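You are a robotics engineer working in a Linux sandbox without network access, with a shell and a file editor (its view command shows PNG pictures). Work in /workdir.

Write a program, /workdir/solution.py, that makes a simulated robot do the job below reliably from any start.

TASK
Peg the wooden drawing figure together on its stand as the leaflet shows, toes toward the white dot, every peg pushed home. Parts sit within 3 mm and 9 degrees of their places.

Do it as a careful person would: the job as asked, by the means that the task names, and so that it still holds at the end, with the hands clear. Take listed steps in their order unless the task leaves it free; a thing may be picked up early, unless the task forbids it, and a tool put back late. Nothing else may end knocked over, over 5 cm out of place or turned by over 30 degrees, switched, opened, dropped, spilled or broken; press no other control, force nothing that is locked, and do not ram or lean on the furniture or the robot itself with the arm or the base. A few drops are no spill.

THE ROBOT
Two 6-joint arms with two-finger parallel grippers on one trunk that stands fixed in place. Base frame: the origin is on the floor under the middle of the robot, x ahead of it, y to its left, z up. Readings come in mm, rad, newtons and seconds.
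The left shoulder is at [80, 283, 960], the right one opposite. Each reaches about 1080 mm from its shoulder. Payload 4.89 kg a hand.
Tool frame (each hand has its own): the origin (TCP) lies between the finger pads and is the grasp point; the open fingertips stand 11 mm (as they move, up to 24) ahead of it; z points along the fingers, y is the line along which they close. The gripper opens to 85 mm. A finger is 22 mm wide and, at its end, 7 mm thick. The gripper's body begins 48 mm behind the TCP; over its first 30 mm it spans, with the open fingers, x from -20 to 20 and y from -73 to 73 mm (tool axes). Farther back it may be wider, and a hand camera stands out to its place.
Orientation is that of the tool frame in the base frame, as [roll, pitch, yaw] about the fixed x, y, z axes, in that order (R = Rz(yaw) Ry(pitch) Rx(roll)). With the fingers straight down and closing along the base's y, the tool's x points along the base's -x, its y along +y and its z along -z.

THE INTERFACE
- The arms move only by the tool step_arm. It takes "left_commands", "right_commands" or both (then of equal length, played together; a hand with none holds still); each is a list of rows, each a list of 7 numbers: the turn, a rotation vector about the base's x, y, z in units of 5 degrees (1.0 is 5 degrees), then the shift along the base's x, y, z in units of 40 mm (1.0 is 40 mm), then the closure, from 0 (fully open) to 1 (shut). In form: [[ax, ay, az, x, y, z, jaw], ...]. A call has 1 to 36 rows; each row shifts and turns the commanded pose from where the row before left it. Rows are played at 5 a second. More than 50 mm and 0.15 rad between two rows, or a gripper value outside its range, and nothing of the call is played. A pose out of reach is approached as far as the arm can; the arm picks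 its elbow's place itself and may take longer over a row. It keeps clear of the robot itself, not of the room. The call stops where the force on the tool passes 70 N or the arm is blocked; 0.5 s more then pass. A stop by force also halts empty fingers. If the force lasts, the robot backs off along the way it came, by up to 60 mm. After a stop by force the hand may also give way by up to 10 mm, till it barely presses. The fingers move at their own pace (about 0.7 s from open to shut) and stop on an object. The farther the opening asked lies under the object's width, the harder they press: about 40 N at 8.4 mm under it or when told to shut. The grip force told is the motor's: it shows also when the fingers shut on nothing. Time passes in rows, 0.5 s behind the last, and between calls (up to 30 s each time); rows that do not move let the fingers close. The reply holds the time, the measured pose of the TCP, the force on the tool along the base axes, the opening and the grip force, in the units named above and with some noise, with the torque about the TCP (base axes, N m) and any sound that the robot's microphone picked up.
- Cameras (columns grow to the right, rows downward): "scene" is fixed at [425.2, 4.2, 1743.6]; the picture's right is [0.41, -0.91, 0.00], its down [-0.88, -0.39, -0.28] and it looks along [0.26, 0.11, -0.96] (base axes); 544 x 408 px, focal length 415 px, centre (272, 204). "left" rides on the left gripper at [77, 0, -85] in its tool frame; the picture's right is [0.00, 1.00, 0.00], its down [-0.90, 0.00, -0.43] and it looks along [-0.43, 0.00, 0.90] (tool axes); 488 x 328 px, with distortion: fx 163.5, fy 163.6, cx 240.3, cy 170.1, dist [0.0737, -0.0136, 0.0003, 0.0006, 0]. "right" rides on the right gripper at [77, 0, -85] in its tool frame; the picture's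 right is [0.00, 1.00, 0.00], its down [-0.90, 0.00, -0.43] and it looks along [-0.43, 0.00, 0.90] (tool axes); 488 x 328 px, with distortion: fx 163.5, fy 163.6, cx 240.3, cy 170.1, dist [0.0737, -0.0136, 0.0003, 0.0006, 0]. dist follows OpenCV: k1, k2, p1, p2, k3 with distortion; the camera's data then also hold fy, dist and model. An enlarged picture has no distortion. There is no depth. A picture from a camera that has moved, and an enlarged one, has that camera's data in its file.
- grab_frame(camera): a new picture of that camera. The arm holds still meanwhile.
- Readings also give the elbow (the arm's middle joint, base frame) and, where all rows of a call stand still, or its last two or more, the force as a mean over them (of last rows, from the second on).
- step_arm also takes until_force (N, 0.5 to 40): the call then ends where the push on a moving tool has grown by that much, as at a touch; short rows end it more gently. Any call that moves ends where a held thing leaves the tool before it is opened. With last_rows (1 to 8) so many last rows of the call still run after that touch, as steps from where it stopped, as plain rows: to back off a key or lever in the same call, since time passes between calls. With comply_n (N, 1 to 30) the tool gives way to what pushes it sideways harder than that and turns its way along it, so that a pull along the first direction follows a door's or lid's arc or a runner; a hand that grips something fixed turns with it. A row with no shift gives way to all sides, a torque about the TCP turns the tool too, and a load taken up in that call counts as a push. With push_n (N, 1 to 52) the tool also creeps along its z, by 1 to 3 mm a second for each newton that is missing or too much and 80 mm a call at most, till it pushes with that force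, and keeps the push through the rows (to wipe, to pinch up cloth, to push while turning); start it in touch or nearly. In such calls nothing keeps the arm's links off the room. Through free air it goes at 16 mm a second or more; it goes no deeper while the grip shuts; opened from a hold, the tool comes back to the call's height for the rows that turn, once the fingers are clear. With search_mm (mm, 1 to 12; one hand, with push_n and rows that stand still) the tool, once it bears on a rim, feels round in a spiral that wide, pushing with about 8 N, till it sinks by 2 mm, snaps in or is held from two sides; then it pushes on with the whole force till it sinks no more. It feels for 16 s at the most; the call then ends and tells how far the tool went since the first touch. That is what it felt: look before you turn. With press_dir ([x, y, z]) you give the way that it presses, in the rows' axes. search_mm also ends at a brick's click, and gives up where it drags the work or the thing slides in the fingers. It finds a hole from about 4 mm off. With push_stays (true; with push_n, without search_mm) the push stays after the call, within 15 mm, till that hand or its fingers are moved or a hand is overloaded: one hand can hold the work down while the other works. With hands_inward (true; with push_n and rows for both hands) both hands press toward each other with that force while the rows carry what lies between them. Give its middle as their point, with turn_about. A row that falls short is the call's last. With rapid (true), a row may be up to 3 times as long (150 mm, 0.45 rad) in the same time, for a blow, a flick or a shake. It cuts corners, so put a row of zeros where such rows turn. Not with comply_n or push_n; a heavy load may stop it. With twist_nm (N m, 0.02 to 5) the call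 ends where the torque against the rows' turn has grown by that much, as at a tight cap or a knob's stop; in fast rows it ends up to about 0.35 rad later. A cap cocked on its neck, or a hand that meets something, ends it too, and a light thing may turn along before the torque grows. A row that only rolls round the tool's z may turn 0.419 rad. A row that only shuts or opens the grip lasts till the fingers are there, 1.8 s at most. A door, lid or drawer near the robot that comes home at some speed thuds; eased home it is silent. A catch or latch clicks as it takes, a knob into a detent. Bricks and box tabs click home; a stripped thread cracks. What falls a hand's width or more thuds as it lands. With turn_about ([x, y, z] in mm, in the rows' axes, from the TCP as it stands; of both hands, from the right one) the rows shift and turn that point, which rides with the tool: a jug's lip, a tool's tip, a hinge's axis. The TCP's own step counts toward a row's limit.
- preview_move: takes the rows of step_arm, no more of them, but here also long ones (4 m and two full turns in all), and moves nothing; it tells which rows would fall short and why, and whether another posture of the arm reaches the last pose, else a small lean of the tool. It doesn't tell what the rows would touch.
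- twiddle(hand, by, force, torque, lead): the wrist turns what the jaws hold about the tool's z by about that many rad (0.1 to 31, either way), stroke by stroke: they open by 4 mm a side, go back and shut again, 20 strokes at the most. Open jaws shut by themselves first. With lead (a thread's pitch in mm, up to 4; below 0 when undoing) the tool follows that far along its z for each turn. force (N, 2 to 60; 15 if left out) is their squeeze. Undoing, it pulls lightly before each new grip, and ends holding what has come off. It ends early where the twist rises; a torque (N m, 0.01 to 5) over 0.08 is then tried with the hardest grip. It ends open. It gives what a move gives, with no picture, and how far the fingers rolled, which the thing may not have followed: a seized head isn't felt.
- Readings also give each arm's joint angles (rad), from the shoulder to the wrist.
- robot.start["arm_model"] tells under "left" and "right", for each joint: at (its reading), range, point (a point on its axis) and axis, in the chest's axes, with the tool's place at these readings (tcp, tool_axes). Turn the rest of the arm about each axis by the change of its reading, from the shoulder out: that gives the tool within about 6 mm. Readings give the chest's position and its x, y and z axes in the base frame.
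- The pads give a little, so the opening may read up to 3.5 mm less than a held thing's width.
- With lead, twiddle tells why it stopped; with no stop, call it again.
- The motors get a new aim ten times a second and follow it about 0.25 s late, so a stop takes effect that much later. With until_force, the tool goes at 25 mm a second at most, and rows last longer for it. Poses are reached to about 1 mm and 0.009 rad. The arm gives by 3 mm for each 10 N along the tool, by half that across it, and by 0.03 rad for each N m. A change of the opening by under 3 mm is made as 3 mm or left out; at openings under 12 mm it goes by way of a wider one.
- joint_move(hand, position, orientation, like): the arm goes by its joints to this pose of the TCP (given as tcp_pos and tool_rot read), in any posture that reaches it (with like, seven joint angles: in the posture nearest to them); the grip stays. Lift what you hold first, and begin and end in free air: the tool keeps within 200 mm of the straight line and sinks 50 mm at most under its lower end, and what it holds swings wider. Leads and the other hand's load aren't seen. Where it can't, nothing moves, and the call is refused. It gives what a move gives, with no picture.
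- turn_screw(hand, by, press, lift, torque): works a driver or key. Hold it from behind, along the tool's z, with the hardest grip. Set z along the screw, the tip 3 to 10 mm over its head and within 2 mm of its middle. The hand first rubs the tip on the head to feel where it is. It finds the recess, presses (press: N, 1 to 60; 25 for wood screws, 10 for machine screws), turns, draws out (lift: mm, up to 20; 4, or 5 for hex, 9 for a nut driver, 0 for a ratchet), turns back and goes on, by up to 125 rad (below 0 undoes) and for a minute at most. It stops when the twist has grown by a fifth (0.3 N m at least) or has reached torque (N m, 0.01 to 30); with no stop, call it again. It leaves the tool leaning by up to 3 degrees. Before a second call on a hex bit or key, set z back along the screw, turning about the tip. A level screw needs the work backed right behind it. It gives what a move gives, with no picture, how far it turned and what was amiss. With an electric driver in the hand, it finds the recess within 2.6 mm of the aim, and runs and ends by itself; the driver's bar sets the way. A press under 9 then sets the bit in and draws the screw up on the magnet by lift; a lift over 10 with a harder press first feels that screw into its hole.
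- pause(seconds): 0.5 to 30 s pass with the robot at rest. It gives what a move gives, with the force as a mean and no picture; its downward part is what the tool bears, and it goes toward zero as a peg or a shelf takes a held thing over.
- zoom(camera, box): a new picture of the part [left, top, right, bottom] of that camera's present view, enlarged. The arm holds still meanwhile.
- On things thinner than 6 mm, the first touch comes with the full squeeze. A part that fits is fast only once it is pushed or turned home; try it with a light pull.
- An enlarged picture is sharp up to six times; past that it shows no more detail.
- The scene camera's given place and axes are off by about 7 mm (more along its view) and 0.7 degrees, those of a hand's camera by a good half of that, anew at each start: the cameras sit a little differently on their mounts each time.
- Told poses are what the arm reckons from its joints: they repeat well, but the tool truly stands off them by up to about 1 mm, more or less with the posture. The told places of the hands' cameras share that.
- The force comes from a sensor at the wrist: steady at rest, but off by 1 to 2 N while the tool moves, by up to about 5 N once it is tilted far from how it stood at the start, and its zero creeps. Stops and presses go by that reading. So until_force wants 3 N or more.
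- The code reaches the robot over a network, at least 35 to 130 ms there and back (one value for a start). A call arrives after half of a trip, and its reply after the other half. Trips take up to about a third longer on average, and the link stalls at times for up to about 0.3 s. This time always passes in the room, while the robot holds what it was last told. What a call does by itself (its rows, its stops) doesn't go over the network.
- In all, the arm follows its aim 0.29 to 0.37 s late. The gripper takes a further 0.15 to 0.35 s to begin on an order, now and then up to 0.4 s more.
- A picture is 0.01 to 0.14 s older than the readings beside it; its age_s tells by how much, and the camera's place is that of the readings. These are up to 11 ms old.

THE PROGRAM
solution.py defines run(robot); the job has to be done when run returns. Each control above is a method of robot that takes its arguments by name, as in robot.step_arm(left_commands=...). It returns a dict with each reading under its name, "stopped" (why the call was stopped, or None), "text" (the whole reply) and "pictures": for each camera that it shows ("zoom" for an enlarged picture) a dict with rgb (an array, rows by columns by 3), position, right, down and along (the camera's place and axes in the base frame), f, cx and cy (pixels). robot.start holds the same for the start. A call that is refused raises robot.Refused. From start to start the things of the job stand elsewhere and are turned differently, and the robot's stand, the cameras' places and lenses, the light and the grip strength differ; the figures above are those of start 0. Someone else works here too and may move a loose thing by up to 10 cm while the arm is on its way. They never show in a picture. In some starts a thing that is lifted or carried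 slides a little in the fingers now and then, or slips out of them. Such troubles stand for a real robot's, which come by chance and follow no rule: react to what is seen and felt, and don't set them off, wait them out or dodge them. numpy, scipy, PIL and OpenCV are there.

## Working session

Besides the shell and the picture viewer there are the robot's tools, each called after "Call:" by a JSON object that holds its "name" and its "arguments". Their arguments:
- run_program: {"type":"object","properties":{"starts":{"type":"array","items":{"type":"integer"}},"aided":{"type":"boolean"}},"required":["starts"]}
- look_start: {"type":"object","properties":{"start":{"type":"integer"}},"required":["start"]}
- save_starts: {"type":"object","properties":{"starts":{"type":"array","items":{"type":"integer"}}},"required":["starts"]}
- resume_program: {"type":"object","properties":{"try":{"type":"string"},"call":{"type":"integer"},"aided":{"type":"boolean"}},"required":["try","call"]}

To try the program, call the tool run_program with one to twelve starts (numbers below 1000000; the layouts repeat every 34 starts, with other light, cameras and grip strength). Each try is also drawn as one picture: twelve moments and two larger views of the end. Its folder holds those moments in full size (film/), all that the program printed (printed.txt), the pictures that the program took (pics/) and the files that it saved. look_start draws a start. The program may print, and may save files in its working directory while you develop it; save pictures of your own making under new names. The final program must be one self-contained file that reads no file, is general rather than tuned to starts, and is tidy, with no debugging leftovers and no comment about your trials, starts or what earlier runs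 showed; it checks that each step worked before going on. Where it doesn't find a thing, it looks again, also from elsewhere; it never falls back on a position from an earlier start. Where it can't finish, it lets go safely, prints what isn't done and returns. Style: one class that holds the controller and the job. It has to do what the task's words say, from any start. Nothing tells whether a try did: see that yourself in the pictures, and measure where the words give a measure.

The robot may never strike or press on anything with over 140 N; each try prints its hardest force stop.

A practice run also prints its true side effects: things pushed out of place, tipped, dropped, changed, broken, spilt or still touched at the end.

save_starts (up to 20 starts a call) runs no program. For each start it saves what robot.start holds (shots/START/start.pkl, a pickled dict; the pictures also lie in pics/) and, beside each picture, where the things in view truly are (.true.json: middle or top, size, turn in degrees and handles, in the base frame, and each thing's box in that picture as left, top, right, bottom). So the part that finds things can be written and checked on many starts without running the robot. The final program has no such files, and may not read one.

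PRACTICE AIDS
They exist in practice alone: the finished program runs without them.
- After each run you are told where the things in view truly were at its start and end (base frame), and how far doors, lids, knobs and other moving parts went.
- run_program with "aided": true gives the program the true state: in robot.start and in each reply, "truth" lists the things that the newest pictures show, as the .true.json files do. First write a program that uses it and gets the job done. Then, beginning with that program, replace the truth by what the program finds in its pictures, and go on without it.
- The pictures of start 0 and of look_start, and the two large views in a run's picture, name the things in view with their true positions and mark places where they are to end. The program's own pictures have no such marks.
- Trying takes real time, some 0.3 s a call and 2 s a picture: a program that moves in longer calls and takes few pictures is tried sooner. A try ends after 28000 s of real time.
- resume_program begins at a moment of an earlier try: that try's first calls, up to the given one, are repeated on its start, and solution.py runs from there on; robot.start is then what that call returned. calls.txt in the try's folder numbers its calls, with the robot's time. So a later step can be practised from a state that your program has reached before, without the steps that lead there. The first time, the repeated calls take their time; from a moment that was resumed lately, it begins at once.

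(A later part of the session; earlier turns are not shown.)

View /workdir/v.png

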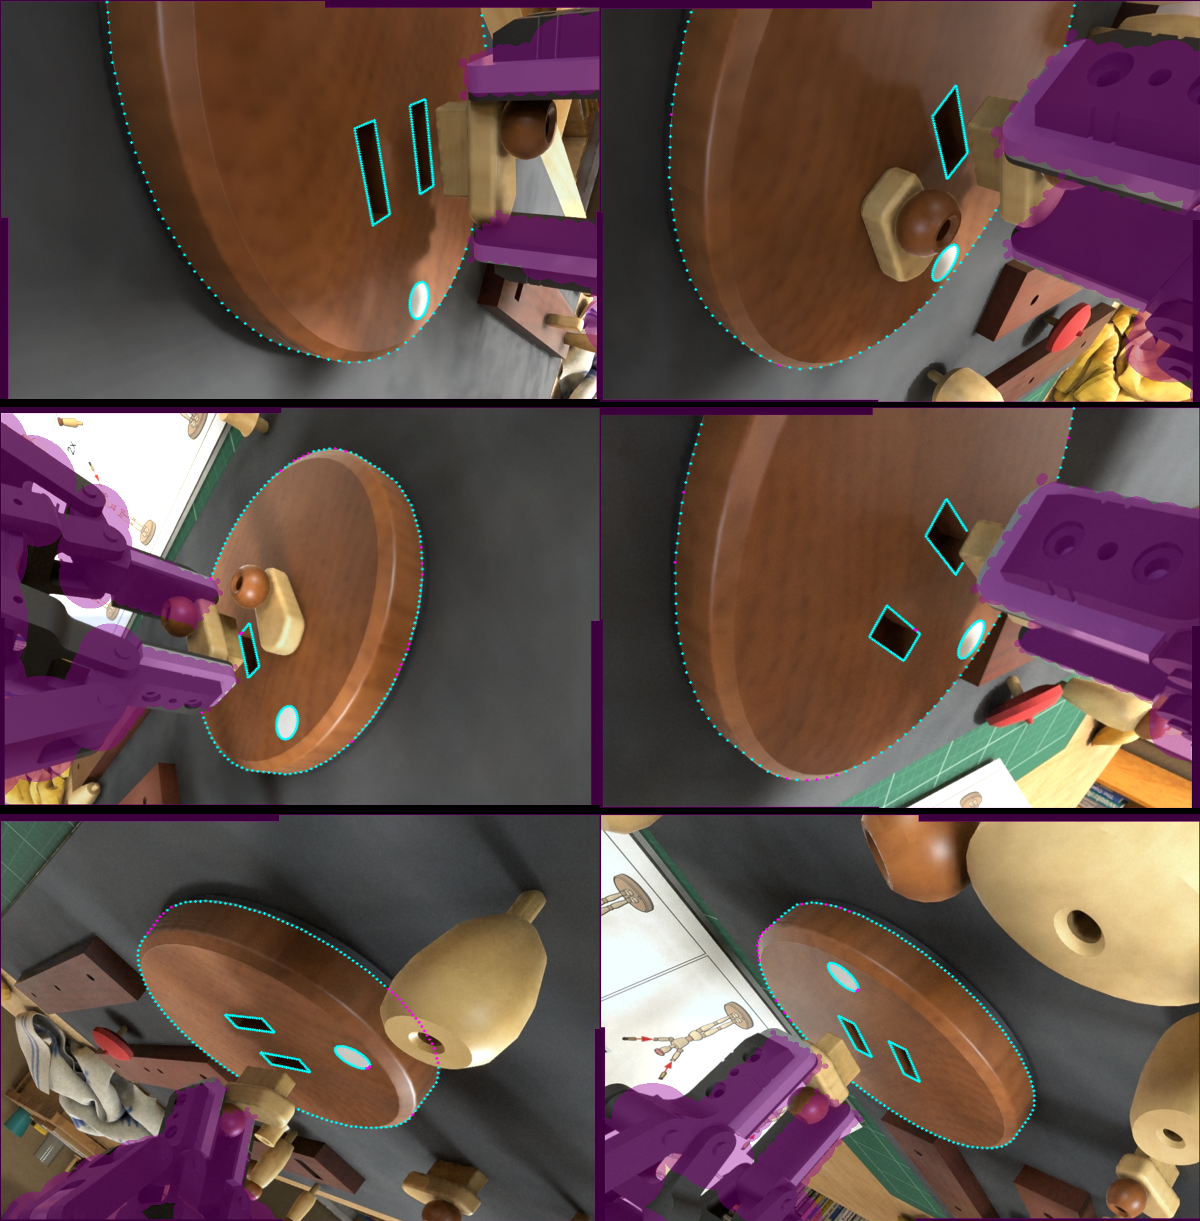

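```bash
cd /workdir; wc -l dev/p*_*.py; cat dev/p1_geometry.py
```

```text
   284 dev/p1_geometry.py
   158 dev/p2_arm.py
   289 dev/p3_vision.py
   251 dev/p4_survey.py
   403 dev/p5_robot.py
   124 dev/p6_plan.py
   482 dev/p7_job.py
  1991 total
"""Pegs the wooden drawing figure together on its stand. Lengths are in mm, angles in rad."""
import functools
import itertools
from types import SimpleNamespace

import cv2
import numpy as np
from scipy import ndimage
from scipy.spatial import ConvexHull, cKDTree
from scipy.spatial.transform import Rotation

X, Y, Z = np.eye(3)
ORIGIN = np.zeros(3)
rad = np.radians


# ---------------------------------------------------------------- poses (4 x 4 matrices)

def norm(v):
    return np.sqrt(np.einsum("...i,...i", v, v))


def cross(a, b):
    return a[..., [1, 2, 0]] * b[..., [2, 0, 1]] - a[..., [2, 0, 1]] * b[..., [1, 2, 0]]


def unit(v):
    v = np.asarray(v, float)
    return v / np.maximum(norm(v), 1e-12)[..., None]


def frame(axes=np.eye(3), origin=(0, 0, 0)):
    axes, origin = np.asarray(axes, float), np.asarray(origin, float)
    T = np.zeros(np.broadcast_shapes(axes.shape[:-2], origin.shape[:-1]) + (4, 4))
    T[..., :3, :3], T[..., :3, 3], T[..., 3, 3] = axes, origin, 1
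    return T


def shift(v):
    return frame(origin=v)


def spin(rotvec):
    rotvec = np.array(rotvec, float)
    return frame(Rotation.from_rotvec(rotvec.reshape(-1, 3)).as_matrix().reshape(rotvec.shape + (3,)))


def inv(T):
    return np.linalg.inv(T)


def apply(T, points):
    """Points (m, 3) under one pose or many: (..., m, 3)."""
    return points @ np.swapaxes(T[..., :3, :3], -1, -2) + T[..., None, :3, 3]


def point(T, p):
    return T[..., :3, :3] @ np.asarray(p, float) + T[..., :3, 3]


def turn_between(A, B):
    """The rotation vector, in base axes, that turns pose A into pose B."""
    return Rotation.from_matrix(B[..., :3, :3] @ np.swapaxes(A[..., :3, :3], -1, -2)).as_rotvec()


def nudged(T, twist, centre):
    """Pose T turned by twist[:3] about the point centre and shifted by twist[3:]."""
    return shift(centre + twist[..., 3:]) @ spin(twist[..., :3]) @ shift(-centre) @ T


def swing(a, b):
    """The least turn that takes direction a to direction b."""
    axis = cross(a, b)
    angle = np.arctan2(norm(axis), a @ b)
    return spin(angle * unit(axis if norm(axis) > 1e-9 else cross(a, np.array([0.6, 0.8, 0.1]))))


def angle_between(a, b):
    return np.arccos(np.clip((unit(a) * unit(b)).sum(-1), -1, 1))


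def bearing(azimuth, elevation=0.0):
    azimuth, elevation = np.broadcast_arrays(azimuth, elevation)
    return np.stack([np.cos(azimuth) * np.cos(elevation), np.sin(azimuth) * np.cos(elevation),
                     np.sin(elevation)], -1)


def grid(*axes):
    return np.stack(np.meshgrid(*axes, indexing="ij"), -1).reshape(-1, len(axes)).astype(float)


def among(item, items):
    return any(item is one for one in items)


def thinned(points, cell):
    return points[np.unique(np.floor(points / cell).astype(int), axis=0, return_index=True)[1]]


# ---------------------------------------------------------------- the kit

LIGHT, BROWN, RED, MAHOGANY, WHITE, DARK = range(6)
PEG = 10.0                      # length of every peg
HIP = 12.5                      # half the distance between the legs
STAND_HEIGHT, BOARD_HEIGHT, RACK_HEIGHT = 20.0, 8.0, 12.0
BOARD = np.array([165.0, 380.0])                # half the size of the felt board
RACK_PLACES = grid((-89, 6, 101), (-235, 235), [RACK_HEIGHT])       # on the board
SHOULDERS = [shift([29.05 * s, 0, 38.4]) @ spin(rad(30) * s * Y) @ shift(7 * Z) for s in (-1, 1)]
CIRCLE = bearing(np.arange(32) * np.pi / 16)


def loft(*rings):
    """Points on level circles, each given as (height, radius)."""
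    return np.concatenate([radius * CIRCLE + height * Z for height, radius in rings])


def oval(flatness, *rings):
    return loft(*rings) * [1, flatness, 1]


def ball(height, radius, low, high):
    """A ball on the z axis, cut off flat at the heights low and high."""
    ends = np.arcsin(np.clip((np.array([low, high]) - height) / radius, -0.999, 0.999))
    return loft(*[(height + radius * np.sin(a), radius * np.cos(a)) for a in np.linspace(*ends, 11)])


def rounded(corners, radius):
    return (corners[:, None] + radius * unit(grid(*[(-1, -0.4, 0.4, 1)] * 3))).reshape(-1, 3)


def solid(points, paint=LIGHT):
    """A convex piece of a thing."""
    hull = ConvexHull(points)
    points = points[hull.vertices]
    centre = (points.min(0) + points.max(0)) / 2
    return SimpleNamespace(points=points, paint=paint, facing=None, centre=centre,
                           radius=norm(points - centre).max(),
                           planes=np.unique(hull.equations.round(4), axis=0))


def mark(points, facing, paint, owner=0):
    """A flat convex patch on piece number owner; its rim shows from the side it is facing."""
    return SimpleNamespace(points=points, paint=paint, owner=owner,
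                           facing=np.broadcast_to(facing, points.shape))


def hole(mouth, owner):
    """The bore of a peg hole, where it begins under the countersink."""
    return mark(apply(mouth, loft((-1.3, 2.52))), unit(Z - CIRCLE) @ mouth[:3, :3].T, DARK, owner)


def peg(x=0.0):
    return solid(loft((-PEG, 1.65), (1.2 - PEG, 2.55), (0, 2.55)) + x * X)


def depth_in(piece, points):
    return -(points @ piece.planes[:, :3].T + piece.planes[:, 3]).max(-1)


def make_shape(pieces, fold=0, sockets=(), grips=(), cell=2.0):
    """fold: in how many turns about z the thing looks the same (0: round).

    grips: (a point between the pads, the closing direction, a cost), in the thing's own axes.
    """
    solids = [piece for piece in pieces if piece.facing is None]
    corners = np.concatenate([piece.points for piece in solids])
    low, high = corners.min(0), corners.max(0)
    cells = grid(*[np.arange(-n, n + 1) * cell for n in np.ceil((high - low) / 2 / cell)]) + (low + high) / 2
    depths = np.stack([depth_in(piece, cells) for piece in solids])
    inside, nearest = depths.max(0) > 0, depths.argmax(0)
    skin = [thinned(corners, cell)]
    for k, piece in enumerate(solids):
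        near = cells[(nearest == k) & (np.abs(depths[k]) < cell / 2)]
        plane = piece.planes[(near @ piece.planes[:, :3].T + piece.planes[:, 3]).argmax(1)]
        skin.append(near - plane[:, :3] * ((near * plane[:, :3]).sum(1) + plane[:, 3])[:, None])
    around = grid(*[np.arange(a - 8, b + 8, 2.5) for a, b in zip(low, high)])
    apart = cKDTree(np.concatenate(skin)).query(around)[0]
    outside = np.max([depth_in(piece, around) for piece in solids], 0) < 0
    paints = np.array([piece.paint for piece in solids])[nearest[inside]]
    centre = cells[inside].mean(0)
    hull = ConvexHull(corners)
    return SimpleNamespace(
        pieces=pieces, fold=fold, sockets=list(sockets), grips=list(grips), centre=centre,
        corners=corners[hull.vertices], skin=np.concatenate(skin), core=cells[inside], paints=paints,
        halo=around[outside & (apart > 4) & (apart < 7)],
        radius=norm(corners - centre).max(), volume=inside.sum() * cell ** 3,
        turns=spin(np.arange(fold or 24)[:, None] * Z * 2 * np.pi / (fold or 24)),
        rests=resting_ways(hull, centre, fold))


def resting_ways(hull, centre, fold):
    """The directions, in a thing's own axes, that can point up when it lies at rest; lowest first."""
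    planes = hull.equations
    heights = -(planes[:, :3] @ centre + planes[:, 3])
    feet = centre + heights[:, None] * planes[:, :3]
    stable = (feet @ planes[:, :3].T + planes[:, 3]).max(1) < 0.005
    ways = []
    for up in -planes[stable, :3][np.argsort(heights[stable])]:
        if fold == 0:
            up = np.array([0, np.hypot(up[0], up[1]), up[2]])
        elif fold == 2 and up @ [0.3, 1, 0] < 0:
            up = up * [-1, -1, 1]
        if all(angle_between(up, known) > rad(17) for known in ways):
            ways.append(up)
    return ways


def limb(rings, joint, length):
    """A turned limb with a peg below and a ball, given as (height, radius), on top."""
    mouth, belly = shift(length * Z), max(rings, key=lambda ring: ring[1])[0]
    pieces = [solid(loft(*rings)), solid(ball(*joint, rings[-1][0] - 1, length), BROWN), peg(), hole(mouth, 1)]
    return make_shape(pieces, 0, [mouth], [(belly * Z, Y, 0), (0.45 * belly * Z, Y, 1), (joint[0] * Z, Y, 1.5), (belly * Z, Z, 1.5)])


def make_kit():
    def top(height):
        return shift(height * Z)

    def mirrored(rows):
        return np.array([(s * x, y, z) for x, y, z in rows for s in (-1, 1)], float)

    slots = [shift(s * HIP * X) for s in (-1, 1)]
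    sole = rounded(mirrored([(x, y, z) for x, y in ((4.3, -5.5), (6.6, 19.2), (1.7, 23.6)) for z in (0, 6.7)]), 2.3)
    sole[:, 2] = np.maximum(sole[:, 2], 0)
    palm = mirrored([(x, y, z) for x, z in ((3.1, 2.1), (5.45, 10.1), (4.6, 18.1), (3.1, 23.9)) for y in (-1.95, 1.95)])
    return {
        "stand": make_shape(
            [solid(loft((-STAND_HEIGHT, 62), (-3.2, 62), (0, 57.9)), BROWN),
             mark(loft((0.2, 6.05)) + 48 * Y, Z, WHITE),
             *[mark(apply(slot, grid((-4.1, 4.1), (-5.1, 17.1), [0])), Z, DARK) for slot in slots]],
            1, slots, cell=4.0),
        "rack": make_shape([solid(grid((-20, 20), (-105, 105), (-RACK_HEIGHT, 0)), MAHOGANY)], 2, cell=4.0),
        "foot": make_shape(
            [solid(sole), solid(ball(14.45, 7.48, 8, 20), BROWN),
             solid(grid((-3.95, 3.95), (-4.8, 17), (-PEG, 0))), hole(top(20), 1)],
            1, [top(20)], [(9 * Y + 4.5 * Z, Y, 0), (10 * Y + 4.5 * Z, X, 0.6), (14.5 * Z, X, 2), (14.5 * Z, Y, 2), (5 * Z, Z, 2),
                           *[(9 * Y + 4.5 * Z, unit(Y + s * X), 0.7) for s in (-0.09, 0.09)]]),
        "shin": limb([(0, 5.3), (20.5, 7.2), (32.3, 8.15), (43, 6.5)], (49.4, 7.4), 55),
        "thigh": limb([(0, 6.45), (26.2, 10.3), (36, 10.5), (43, 10), (46.5, 7.3)], (52.35, 9.1), 60),
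        "pelvis": make_shape(
            [solid(oval(0.64, (0, 19.15), (4, 22.6), (13, 22.1), (24, 18.1), (28, 14.2))),
             peg(-HIP), peg(HIP), hole(top(28), 0)],
            2, [top(28)], [(8 * Z, Y, 0), (8 * Z, X, 1), (9 * Z, Z, 2)]),
        "waist": make_shape(
            [solid(ball(8.8, 11.45, 0, 18), BROWN), peg(), hole(top(18), 0)],
            0, [top(18)], [(8.8 * Z, Y, 0), (4 * Z, Z, 2), *[(8.8 * Z, unit(Y + s * Z), 1) for s in (-0.5, 0.5)]]),
        "chest": make_shape(
            [solid(oval(0.68, (0, 13.3), (14, 19.3), (33, 21.6), (41, 19.55), (44, 14.1))),
             *[solid(apply(mouth, ball(-7, 8.45, -16, 0)), BROWN) for mouth in SHOULDERS],
             peg(), hole(top(44), 0), hole(SHOULDERS[0], 1), hole(SHOULDERS[1], 2)],
            2, [top(44), *SHOULDERS],
            [(31 * Z, Y, 0), (15 * Z, X, 1.5), (38.4 * Z, X, 1), (17 * Z, Z, 2)]),
        "neck": make_shape(
            [solid(loft((0, 7.55), (4.3, 5.8))), solid(loft((4.3, 5.8), (14, 6.65))), peg(), hole(top(14), 1)],
            0, [top(14)], [(12 * Z, Y, 0), (5 * Z, Y, 0.3), (2 * Z, Z, 2)]),
        "head": make_shape(
            [solid(loft((0, 5.65), (5, 9.55), (15, 12.55), (21, 13.05), (27, 11.8), (30, 9))),
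             peg(), hole(top(30), 0)],
            0, [top(30)], [(20 * Z, Y, 0), (10 * Z, Z, 2)]),
        "beret": make_shape(
            [solid(loft((0, 11.7), (3.4, 17.45), (7.2, 17.45), (11.1, 13), (12.4, 3)), RED),
             solid(loft((12, 2.2), (15.6, 1.2)), RED), peg()],
            0, [], [(5.3 * Z, Y, 0)]),
        "upper arm": limb([(0, 5.8), (13.9, 7.65), (24.8, 7.05), (32.7, 5.7)], (38.7, 6.6), 43),
        "forearm": limb([(0, 5.3), (10.5, 6.2), (18, 5.6), (25.1, 4.95)], (30.55, 5.87), 34),
        "hand": make_shape([solid(rounded(palm, 2.15)), peg()], 2, [], [(14 * Z, Y, 0), (11 * Z, X, 1), (8 * Z, Z, 2)]),
    }


KIT = make_kit()
# The leaflet's steps: the part, how many of it, and the part that it is pegged into.
STEPS = [("foot", 2, "stand"), ("shin", 2, "foot"), ("thigh", 2, "shin"), ("pelvis", 1, "thigh"),
         ("waist", 1, "pelvis"), ("chest", 1, "waist"), ("neck", 1, "chest"), ("head", 1, "neck"),
         ("beret", 1, "head"), ("upper arm", 2, "chest"), ("forearm", 2, "upper arm"), ("hand", 2, "forearm")]


def thing(kind, T, shape=None):
    return SimpleNamespace(kind=kind, shape=shape or KIT[kind], T=T)


def middle(body):
    return point(body.T, body.shape.centre)
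```

```bash
cd /workdir; cat dev/p2_arm.py dev/p3_vision.py
```

```text
# ---------------------------------------------------------------- the arms

SIDE = {"left": 1.0, "right": -1.0}
OTHER = {"left": "right", "right": "left"}
OPEN = 85.3                                     # the widest opening of the fingers
JOINT_LOW = np.array([-2.0, -1.2, 0.3, -1.05, 0.33, -2.97])
JOINT_HIGH = np.array([2.0, 1.8, 2.7, 4.66, 2.81, 2.97])
PARKED = np.array([-0.5, -0.15, 1.75, 1.6, np.pi / 2, -0.5])
CAMERA = frame(np.array([[0, 1, 0], [-0.902, 0, -0.4317], [-0.4317, 0, 0.902]]).T, [77, 0, -85])


def forward(hand, q):
    """The tool's pose, and the links as (from, to, radius), for joint angles (..., 6)."""
    s = SIDE[hand]
    out = bearing(-s * q[..., 0])
    across = s * cross(out, Z)
    lift, bend, pitch, wrist, roll = (a[..., None] for a in (
        q[..., 1], q[..., 1] + q[..., 2], q[..., 1] + q[..., 2] - q[..., 3], q[..., 4], s * q[..., 5]))
    shoulder = np.array([60, 420 * s, 960.0]) + 0 * out
    elbow = shoulder + 425 * (np.sin(lift) * out + np.cos(lift) * Z)
    cuff = elbow + 392 * (np.sin(bend) * out + np.cos(bend) * Z)
    link = np.cos(pitch) * out - np.sin(pitch) * Z
    knuckle = cuff + 134 * across
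    centre = knuckle + 100 * link
    z = np.cos(wrist) * across - s * np.sin(wrist) * cross(across, link)
    x = -np.cos(roll) * link + np.sin(roll) * cross(z, link)
    tool = frame(np.stack([x, cross(z, x), z], -1), centre + 242 * z)
    links = [(shoulder + 138 * across, elbow + 138 * across, 68, 6), (elbow, cuff, 52, 8),
             (cuff - 20 * across, knuckle, 48, 4), (knuckle - 25 * link, centre, 48, 4),
             (centre - 25 * z, centre + 95 * z, 47, 4)]
    return tool, links


def inverse(hand, tool):
    """Joint angles for tool poses (..., 4, 4), and how far they stay from their limits (< 0: no)."""
    s = SIDE[hand]
    x, z = tool[..., :3, 0], tool[..., :3, 2]
    centre = tool[..., :3, 3] - 242 * z - [60, 420 * s, 960]
    reach = np.sqrt(np.maximum(centre[..., 0] ** 2 + centre[..., 1] ** 2 - 134 ** 2, 1))
    azimuth = np.arctan2(centre[..., 1], centre[..., 0]) + s * np.arctan2(134, reach)
    out = bearing(azimuth)
    left = cross(Z, out)
    link = unit(cross(z, left))
    pitch = np.arctan2(-link[..., 2], (link * out).sum(-1))
    ahead, up = reach - 100 * np.cos(pitch), centre[..., 2] + 100 * np.sin(pitch)
    bend = np.arccos(np.clip((ahead ** 2 + up ** 2 - 425 ** 2 - 392 ** 2) / (2 * 425 * 392), -1, 1))
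    lift = np.arctan2(ahead, up) - np.arctan2(392 * np.sin(bend), 425 + 392 * np.cos(bend))
    q = np.stack([-s * azimuth, lift, bend, (lift + bend - pitch + 1.335) % (2 * np.pi) - 1.335,
                  np.arccos(np.clip(-s * (z * left).sum(-1), -1, 1)),
                  s * np.arctan2((cross(link, x) * z).sum(-1), -(link * x).sum(-1))], -1)
    return q, np.minimum(q - JOINT_LOW, JOINT_HIGH - q).min(-1)


def fingertip(gap):
    """How far the fingertips stand ahead of the TCP."""
    return np.sqrt(58.5 ** 2 - (gap / 2 - 5.5) ** 2) - 34.4


@functools.lru_cache(64)
def gripper_balls(gap):
    """Balls (x, y, z, radius) that fill the gripper, in the tool's axes."""
    half, tip = gap / 2, fingertip(gap)
    elbow = np.array([half + 23, tip - 50])
    crank = np.array([64 - 4 * (1 - gap / OPEN), -86 + 23 * (1 - gap / OPEN)])
    side = [grid((-10.5, -5, 0, 5, 10.5), (half + 0.5, half + 6.5), [tip - 0.5], [0.5]),
            grid((-7.5, -2.5, 2.5, 7.5), [half + 3.6], tip - np.arange(3.6, 38, 5), [3.6]),
            grid((-4, 4), [half + 6.5], tip - np.array([20, 27, 34]), [5.5]),
            grid((-9, 0, 9), (half + 7, half + 19), [tip - 46], [9.5]),
            *[grid((-7, 7), [y], [z], [11]) for y, z in np.linspace(elbow, crank, 4)[1:]],
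            grid([0], (14, 38), (-68, -85), [22])]
    body = [[0, 0, -118, 45], [-42, 0, -112, 26], [50, 0, -108, 13], [83, 0, -97, 25]]
    return np.concatenate(side + [balls * [1, -1, 1, 1] for balls in side] + [body])


def arm_balls(hand, q, gap, load=None):
    """Centres (..., m, 3) and radii (m) of balls that fill the arm, its gripper and the points load."""
    tool, links = forward(hand, q)
    balls = gripper_balls(gap)
    if load is not None:
        balls = np.concatenate([balls, np.c_[load, np.ones(len(load))]])
    centres = [apply(tool, balls[:, :3])] + [np.moveaxis(np.linspace(a, b, n), 0, -2) for a, b, _, n in links]
    return np.concatenate(centres, -2), np.concatenate([balls[:, 3]] + [[r] * n for _, _, r, n in links])


def sight_clearance(eye, points, centres, radii):
    """By how much the lines from eye (..., 3) to points (n, 3) pass the balls: (..., n)."""
    rays, offsets = points - eye[..., None, :], centres - eye[..., None, :]
    lengths = (rays ** 2).sum(-1)[..., None]
    dots = rays @ np.swapaxes(offsets, -1, -2)
    along = np.clip(dots / lengths, 0, 1)
    squares = (offsets ** 2).sum(-1)[..., None, :] - 2 * along * dots + along ** 2 * lengths
    return (np.sqrt(np.maximum(squares, 0)) - radii).min(-1, initial=1e3)


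def ball_gaps(centres, radii, fixed, fixed_radii):
    """The least gap between each set of balls (n, m, 3) and the fixed balls."""
    keep = fixed_radii > 3
    fixed, fixed_radii = fixed[keep], fixed_radii[keep]
    squares = (centres ** 2).sum(-1)[..., None] - 2 * centres @ fixed.T + (fixed ** 2).sum(-1)
    return (np.sqrt(np.maximum(squares, 0)) - radii[:, None] - fixed_radii).min((1, 2), initial=1e3)


def make_cloud(points, cell=10.0):
    """Points to keep clear of: all of them, a few of them, and a map of how far they are at the least."""
    corner = points.min(0) - 100
    empty = np.ones(((points.max(0) + 100 - corner) / cell).astype(int), bool)
    empty[tuple(((points - corner) / cell).astype(int).T)] = False
    return SimpleNamespace(fine=cKDTree(points, compact_nodes=False), coarse=cKDTree(thinned(points, 4), compact_nodes=False),
                           corner=corner, cell=cell, distances=cell * (ndimage.distance_transform_edt(empty) - 1.74))


def cloud_gaps(cloud, centres, radii, enough):
    """The least gap, up to enough (n), between each set of balls (n, m, 3) and the cloud."""
    cells = ((centres - cloud.corner) / cloud.cell).astype(int).clip(0, np.array(cloud.distances.shape) - 1)
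    at_least = cloud.distances[cells[..., 0], cells[..., 1], cells[..., 2]] - radii
    for low, high, tree, slack in ((27, 70, cloud.coarse, 2), (6, 27, cloud.coarse, 1.5), (0, 6, cloud.fine, 0)):
        rows, balls = np.nonzero((at_least < enough[:, None]) & (enough > -3)[:, None] & (radii > low) & (radii <= high))
        bound = high + slack + max(enough.max(), 1)
        np.minimum.at(enough, rows, tree.query(centres[rows, balls], distance_upper_bound=bound)[0] - radii[balls] - slack)
    return enough


def ways_to_hold(shape):
    """Poses of the tool, in a part's own axes, in which the pads grip it; with width and cost, the best first."""
    holds = []
    for centre, closing, cost in shape.grips:
        endwise = closing[2] > 0.9
        down = Y if endwise else unit(closing * closing[2] - Z)
        if endwise:
            leans = np.arange(0, 360 / shape.fold, 30) if shape.fold else [0]
        else:
            leans = np.arange(-135 if shape.fold == 1 else 0, 136, 7.5 if shape.fold == 2 else 15)
        for lean, depth, aside in grid(leans, (2.5, 5, 11, 18), (-7, 0, 7)):
            z = point(spin(rad(lean) * closing), down)
            axes = np.stack([cross(closing, z), closing, z], 1)
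            skin = (shape.skin - centre) @ axes + [aside, 0, -depth]
            beyond = np.maximum(np.abs(skin[:, 0]) - 11, skin[:, 2])
            pinched, nearby = skin[(beyond < -0.5) & (skin[:, 2] > -37)], skin[beyond < 2.5]
            width, mid = np.ptp(pinched[:, 1]), (pinched[:, 1].min() + pinched[:, 1].max()) / 2
            sides = [pinched[s * (pinched[:, 1] - mid) > width / 2 - 0.5][:, ::2] for s in (-1, 1)]
            flare = np.ptp(nearby[:, 1]) - width
            if width > OPEN - 6 or flare > 1.2 or norm(sides[0][:, None] - sides[1]).min() > 0.15 * width + 1:
                continue
            tool = frame(axes, centre + axes @ [-aside, mid, depth - fingertip(width)])
            balls = gripper_balls(round(width) + 7)
            balls = balls[balls[:, 3] > 4]
            if (norm(apply(inv(tool), shape.skin[::3])[:, None] - balls[:, :3]) - balls[:, 3]).min() > 2:
                contact = centre + axes @ ([-aside, mid, depth] + np.insert(np.concatenate(sides).mean(0), 1, 0))
                price = (cost + 0.06 * abs(aside) + 3 / depth + flare + 0.02 * norm(contact - shape.centre)
                         + 0.3 * (lean / 90) ** 2 * (not endwise))
                holds += [(tool @ spin(turn * Z), width, contact, price) for turn in (0, np.pi)]
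    layout = [("tool", float, (4, 4)), ("width", float), ("contact", float, 3), ("cost", float)]
    return np.array(sorted(holds, key=lambda hold: hold[3]), layout).view(np.recarray)


HOLDS = {kind: ways_to_hold(KIT[kind]) for kind, _, _ in STEPS}


# ---------------------------------------------------------------- seeing

# For each paint: the range of its hue, in degrees of the plane of tints, and its least chroma.
HUES = {LIGHT: (54, 105, 0.25), BROWN: (33, 55, 0.28), RED: (-15, 9, 0.5), MAHOGANY: (9, 33, 0.17)}


def project(view, points):
    local = (points - view.T[:3, 3]) @ view.T[:3, :3]
    return local[..., :2] / np.maximum(local[..., 2:], 1) * view.f + view.centre


def pixels_per_mm(view, p):
    return view.f / max((p - view.T[:3, 3]) @ view.T[:3, 2], 1)


def sample(image, pixels):
    pixels = pixels.astype(np.float32)
    return cv2.remap(image, pixels[..., 0], pixels[..., 1], cv2.INTER_LINEAR).astype(np.float32)


def plan_of(view, image, corner, size, height, cell):
    """The image as it falls on the level plane at height; rows run along x from corner, columns along y."""
    K = np.array([[view.f, 0, view.centre[0]], [0, view.f, view.centre[1]], [0, 0, 1]])
    H = K @ view.T[:3, :3].T @ np.stack([cell * Y, cell * X, np.append(corner, height) - view.T[:3, 3]], 1)
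    plan = cv2.warpPerspective(image, H, (int(size[1]), int(size[0])), flags=cv2.INTER_LINEAR | cv2.WARP_INVERSE_MAP)
    plan[H[2, 0] * np.arange(size[1]) + H[2, 1] * np.arange(size[0])[:, None] + H[2, 2] < 1] = 0
    return plan


def ramp(value, none, full):
    return np.clip((value - none) / (full - none), 0, 1)


def tints(colours):
    """Logarithms of red over green and of green over blue."""
    logs = np.log(np.asarray(colours, np.float32) + 4)
    return logs[..., 0] - logs[..., 1], logs[..., 1] - logs[..., 2]


def looks_like(colours, paint):
    """How well colours go with a paint, from 0 to 1."""
    colours = np.asarray(colours, np.float32)
    redness, yellowness = tints(colours)
    hue, chroma = np.degrees(np.arctan2(yellowness, redness)), np.hypot(redness, yellowness)
    low, high, vivid = HUES[paint]
    if paint == BROWN:
        high = high + 25 * ramp(colours[..., 0], 235, 250) * ramp(colours[..., 1], 235, 200)
    if paint == RED:
        high = high + 20 * ramp(chroma, 0.65, 0.85)
    likeness = ramp(hue, low - 3, low + 3) * ramp(hue, high + 3, high - 3) * ramp(chroma, 0.6 * vivid, vivid)
    if paint == LIGHT:
        return np.maximum(likeness, 0.8 * ramp(colours[..., 1], 225, 245))
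    return likeness


def hidden(points, eye, body, spare=None):
    """Which points the body hides from eye, its piece number spare left out."""
    back = inv(body.T)
    eye, rays = point(back, eye), (points - eye) @ back[:3, :3].T
    gone, directions = np.zeros(len(points), bool), unit(rays)
    for k, piece in enumerate(body.shape.pieces):
        if k == spare or piece.facing is not None:
            continue
        near = ~gone & (norm(cross(directions, piece.centre - eye)) < piece.radius)
        if near.any():
            rates = rays[near] @ piece.planes[:, :3].T + 1e-12
            crossings = -(piece.planes[:, :3] @ eye + piece.planes[:, 3] - 0.05) / rates
            enter = np.where(rates < 0, crossings, 0).max(1)
            gone[near] = enter < np.where(rates > 0, crossings, 1).min(1, initial=1)
    return gone


def outline(body, view, others=(), spacing=3.5):
    """Points on the body's visible outlines, with their outward normals in the picture."""
    eye, rows = view.T[:3, 3], []
    scale, spot = pixels_per_mm(view, middle(body)), project(view, middle(body))
    if scale > view.f / 25 or norm(spot - spot.clip(0, view.free.shape[::-1])) > 2 * scale * body.shape.radius:
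        return None
    for k, piece in enumerate(body.shape.pieces):
        corners = apply(body.T, piece.points)
        pixels = project(view, corners)
        a = cv2.convexHull(pixels.astype(np.float32), returnPoints=False)[:, 0]
        b = np.roll(a, -1)
        lengths = norm(pixels[b] - pixels[a]) + 1e-9
        run = np.cumsum(lengths)
        count = int(np.clip(run[-1] / spacing, 8, 160))
        at = (np.arange(count) + 0.5) * run[-1] / count
        side = np.searchsorted(run, at)
        a, b, share = a[side], b[side], ((run[side] - at) / lengths[side])[:, None]
        points = corners[a] * share + corners[b] * (1 - share)
        normals = unit((pixels[b] - pixels[a])[:, ::-1] * [1, -1])
        keep = sample(view.free, project(view, points)[None])[0] > 0.99
        if piece.facing is not None:
            keep &= (piece.facing[a] @ body.T[:3, :3].T * unit(eye - points)).sum(1) > 0.15
            keep &= (piece.facing.mean(0) @ body.T[:3, :3].T * unit(eye - points)).sum(1) > 0.2
        if keep.any():
            keep[keep] = ~hidden(points[keep], eye, body, k if piece.facing is None else piece.owner)
        rows.append(np.c_[points, normals, np.tile([piece.paint, run[-1] / count, k], (count, 1))][keep])
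    rows = np.concatenate(rows)
    rays = np.reshape([middle(other) for other in others], (-1, 3)) - eye
    for other, aside in zip(others, norm(cross(rays, unit(middle(body) - eye)))):
        if other is not body and len(rows) and aside < 1.2 * (other.shape.radius + body.shape.radius):
            rows = rows[~hidden(rows[:, :3], eye, other)]
    if len(rows) < 3:
        return None
    return SimpleNamespace(points=rows[:, :3], normals=rows[:, 3:5], paints=rows[:, 5].astype(int),
                           lengths=rows[:, 6] / scale, pieces=rows[:, 7].astype(int), scale=scale)


def find_edges(view, rim, reach):
    """For each outline point: how many pixels outward the likeliest edge lies, and how good it is."""
    span = max(reach * rim.scale, 1.5)
    per_pixel = 2 if span < 10 else 1
    count = int(np.ceil((span + 2.5) * per_pixel))
    offsets = np.arange(-count, count + 1) / per_pixel
    pixels = project(view, rim.points)[:, None] + offsets[:, None] * rim.normals[:, None]
    tangents = rim.normals[:, None, ::-1] * [1, -1]
    colours = sum(sample(view.image, pixels + t * tangents) for t in (-1, 0, 1)) / 3
    change = colours[:, 3 * per_pixel:-per_pixel] - colours[:, per_pixel:-3 * per_pixel]
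    inner, outer = colours[:, :-4 * per_pixel], colours[:, 4 * per_pixel:]
    offsets = offsets[2 * per_pixel:-2 * per_pixel]
    steep = norm(change)
    contrast = steep / (norm(inner + outer) / 2 + 40)
    score = contrast / (contrast + 0.1) * ramp(contrast, 0.015, 0.05)
    for paint in np.unique(rim.paints):
        rows = rim.paints == paint
        if paint in (DARK, WHITE):
            score[rows] *= (change[rows].sum(-1) > 0) == (paint == DARK)
        else:
            score[rows] *= (0.15 + 0.85 * looks_like(inner[rows], paint)) * (1 - 0.35 * looks_like(outer[rows], paint))
    score *= sample(view.free, pixels[:, 2 * per_pixel:-2 * per_pixel]) > 0.99
    score[:, 1:-1] *= (steep[:, 1:-1] >= steep[:, 2:]) & (steep[:, 1:-1] >= steep[:, :-2])
    best = 1 + (score * np.exp(-0.5 * (offsets / span) ** 2))[:, 1:-1].argmax(1)
    rows = np.arange(len(best))
    before, peak, after = steep[rows, best - 1], steep[rows, best], steep[rows, best + 1]
    between = np.clip((after - before) / np.maximum(2 * peak - before - after, 1e-3) / 2, -0.5, 0.5)
    return offsets[best] + between / per_pixel, score[rows, best]


def leeway(turns, shifts, axes=np.eye(3)):
    """The weights of a prior that lets a pose turn (degrees) and shift (mm) so much about given axes."""
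    blocks = np.kron(np.eye(2), axes)
    return blocks @ np.diag(np.r_[rad(np.ones(3) * turns), np.ones(3) * shifts] ** -2.0) @ blocks.T


def loosely(body, turns, shifts):
    """For fit: a body that may turn about its middle and shift."""
    return [body], leeway(turns, shifts), body.shape.centre


def fit(groups, views, reaches, others=(), mounts=()):
    """Moves bodies, and cameras on their mounts, till the outlines lie on the edges in the pictures.

    groups: (bodies that move as one, leeway, pivot in the first one's axes); a group may lie within an
    earlier one. mounts: (views that share an error, leeway in camera axes). reaches: how far edges are
    looked for, round by round.
    """
    moving = list({id(body): body for bodies, _, _ in groups for body in bodies}.values())
    everything = moving + [other for other in others if not among(other, moving)]
    size = 6 * (len(groups) + len(mounts))
    prior, total = np.zeros((size, size)), np.zeros(size)
    for k, entry in enumerate([*groups, *mounts]):
        prior[6 * k:6 * k + 6, 6 * k:6 * k + 6] = entry[1]
    for reach in reaches:
        pivots = [point(bodies[0].T, pivot) for bodies, _, pivot in groups]
        slopes, misses, weights, widths = [], [], [], []
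        for body, view in itertools.product(moving, views):
            rim = outline(body, view, everything)
            if rim is None:
                continue
            offsets, quality = find_edges(view, rim, reach)
            local = (rim.points - view.T[:3, 3]) @ view.T[:3, :3]
            push = np.c_[rim.normals, -(rim.normals * local[:, :2]).sum(1) / local[:, 2]] * view.f / local[:, 2:]
            outward = push @ view.T[:3, :3].T
            slope = np.zeros((len(local), size))
            for k, (bodies, _, _) in enumerate(groups):
                if among(body, bodies):
                    slope[:, 6 * k:6 * k + 6] = np.c_[cross(rim.points - pivots[k], outward), outward]
            for k, (mounted, _) in enumerate(mounts, len(groups)):
                if among(view, mounted):
                    slope[:, 6 * k:6 * k + 6] = -np.c_[cross(local, push), push]
            slopes.append(slope)
            misses.append(offsets)
            weights.append(quality * rim.lengths / (1 + (0.3 * rim.scale) ** 2) / 3)
            widths.append(np.full(len(local), max(0.4 * reach * rim.scale, 0.8)))
        if not slopes:
            return
        slopes, misses, weights, widths = map(np.concatenate, (slopes, misses, weights, widths))
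        step = np.zeros(size)
        for slack in (3, 2, 1.4, 1, 1, 1):
            trusted = slopes.T * weights / (1 + ((slopes @ step - misses) / (widths * slack)) ** 2) ** 2
            step = np.linalg.solve(trusted @ slopes + prior, trusted @ misses - prior @ total)
        total += step
        twists = step.reshape(-1, 6)
        for (bodies, _, _), pivot, twist in list(zip(groups, pivots, twists))[::-1]:
            motion = nudged(np.eye(4), twist, pivot)
            for body in bodies:
                body.T = motion @ body.T
        for (mounted, _), twist in zip(mounts, twists[len(groups):]):
            for view in mounted:
                view.T = view.T @ nudged(np.eye(4), twist, ORIGIN)


def evidence(body, views, others=(), within=0.35):
    """Per view: the length of the body's outline that lies on a fitting edge, and that is in sight."""
    found = np.zeros((len(views), 2))
    for k, view in enumerate(views):
        rim = outline(body, view, others)
        if rim is not None:
            width = max(within * rim.scale, 1.0)
            offsets, quality = find_edges(view, rim, 2 * width / rim.scale)
            found[k] = rim.lengths @ (ramp(quality, 0.08, 0.35) * ramp(np.abs(offsets), 1.5 * width, 0.5 * width)), rim.lengths.sum()
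    return found


def match(body, views, others=(), within=0.35):
    """The share of the body's outline that the pictures bear out."""
    met, seen = evidence(body, views, others, within).sum(0)
    return met / (seen + 5)


def find_stand(view, region, height, cell=2.0):
    """The stand where the picture shows a brown disc with a white dot, or None."""
    size = ((region[1] - region[0]) / cell).astype(int)
    plan = plan_of(view, view.image, region[0], size, height, cell).astype(np.float32)
    free = (plan_of(view, view.free, region[0], size, height, cell) > 0).astype(np.float32)
    redness = np.clip(tints(plan)[0], 0, 0.45) * free
    radii = norm(grid(*[np.arange(-40, 41) * cell] * 2)).reshape(81, 81)
    means, shares = [], []
    for mask in (radii < 55, (radii > 66) & (radii < 80)):
        kernel = (mask / mask.sum()).astype(np.float32)
        shares.append(cv2.filter2D(free, -1, kernel, borderType=cv2.BORDER_CONSTANT))
        means.append(cv2.filter2D(redness, -1, kernel, borderType=cv2.BORDER_CONSTANT) / (shares[-1] + 0.02))
    score = (means[0] - means[1]) * (shares[0] > 0.6) * (shares[1] > 0.4)
    if score.max() < 0.12:
        return None
    centre = np.array(np.unravel_index(score.argmax(), score.shape))
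    angles = rad(np.arange(0, 360, 2))
    ring = centre + 48 / cell * bearing(angles)[:, :2]
    blue = cv2.GaussianBlur(plan[..., 2], (0, 0), 3 / cell)
    dot = angles[sample(blue, ring[None, :, ::-1])[0].argmax()]
    stand = thing("stand", shift(np.append(region[0] + centre * cell, height)) @ spin((dot - np.pi / 2) * Z))
    fit([loosely(stand, [0.3, 0.3, 10], 15)], [view], (8, 6, 4, 3, 2, 1))
    return stand if match(stand, [view], within=0.8) > 0.45 else None


def camera_pose(picture):
    axes = np.stack([picture["right"], picture["down"], picture["along"]], 1)
    return frame(Rotation.from_matrix(axes).as_matrix(), picture["position"])


def stitch(tiles, gains):
    """One evenly exposed view out of enlarged pictures that a camera took from one place."""
    f = tiles[0]["f"]
    boxes = np.array([(np.array([(0, 0), tile["rgb"].shape[1::-1]]) - [tile["cx"], tile["cy"]]) * f / tile["f"]
                      for tile in tiles])
    corner = boxes[:, 0].min(0)
    size = tuple(np.round(boxes[:, 1].max(0) - corner).astype(int).tolist())
    total, weight = np.zeros(size[::-1] + (3,), np.float32), np.zeros(size[::-1], np.float32)
    exposures = []
    for tile, box in zip(tiles, boxes):
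        scale = f / tile["f"]
        warp = np.c_[np.eye(2) * scale, box[0] - corner + (scale - 1) / 2]
        rgb = cv2.GaussianBlur(tile["rgb"].astype(np.float32), (0, 0), 0.6)
        rgb = cv2.warpAffine(rgb, warp, size, borderMode=cv2.BORDER_REPLICATE)
        inward = np.minimum.outer(*[np.minimum(np.arange(n), np.arange(n)[::-1]) for n in tile["rgb"].shape[:2]])
        share = cv2.warpAffine(inward.astype(np.float32), warp, size)
        both = (share > 1) & (weight > 1) & (rgb[..., 2] < 200)
        exposures.append(np.median((total[both, 2] / weight[both] + 2) / (rgb[both, 2] + 2)) if both.any() else 1)
        total += rgb * (exposures[-1] * share)[..., None]
        weight += share
    image = total * gains.astype(np.float32) / np.maximum(weight * np.median(exposures), 1e-3)[..., None]
    free = cv2.erode((weight > 0).astype(np.uint8), np.ones((3, 3)), borderType=cv2.BORDER_CONSTANT, borderValue=0)
    return SimpleNamespace(T=camera_pose(tiles[0]), f=f, centre=-corner - 0.5, free=free,
                           image=(image + 0.5).clip(0, 255).astype(np.uint8))


def blank_out(view, centres, radii):
    """Marks what the balls hide as not free to see."""
    for centre, radius in zip(centres, radii + 0.4):
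        ray = centre - view.T[:3, 3]
        if norm(ray) > radius + 15:
            ring = ray + (CIRCLE @ swing(Z, unit(ray))[:3, :3].T) * radius / np.sqrt(1 - (radius / norm(ray)) ** 2)
            ring = ring[unit(ring) @ view.T[:3, 2] > 0.1]
            if len(ring) > 2:
                polygon = cv2.convexHull(project(view, view.T[:3, 3] + ring).round().astype(np.int32))
                cv2.fillConvexPoly(view.free, polygon, 0)
```

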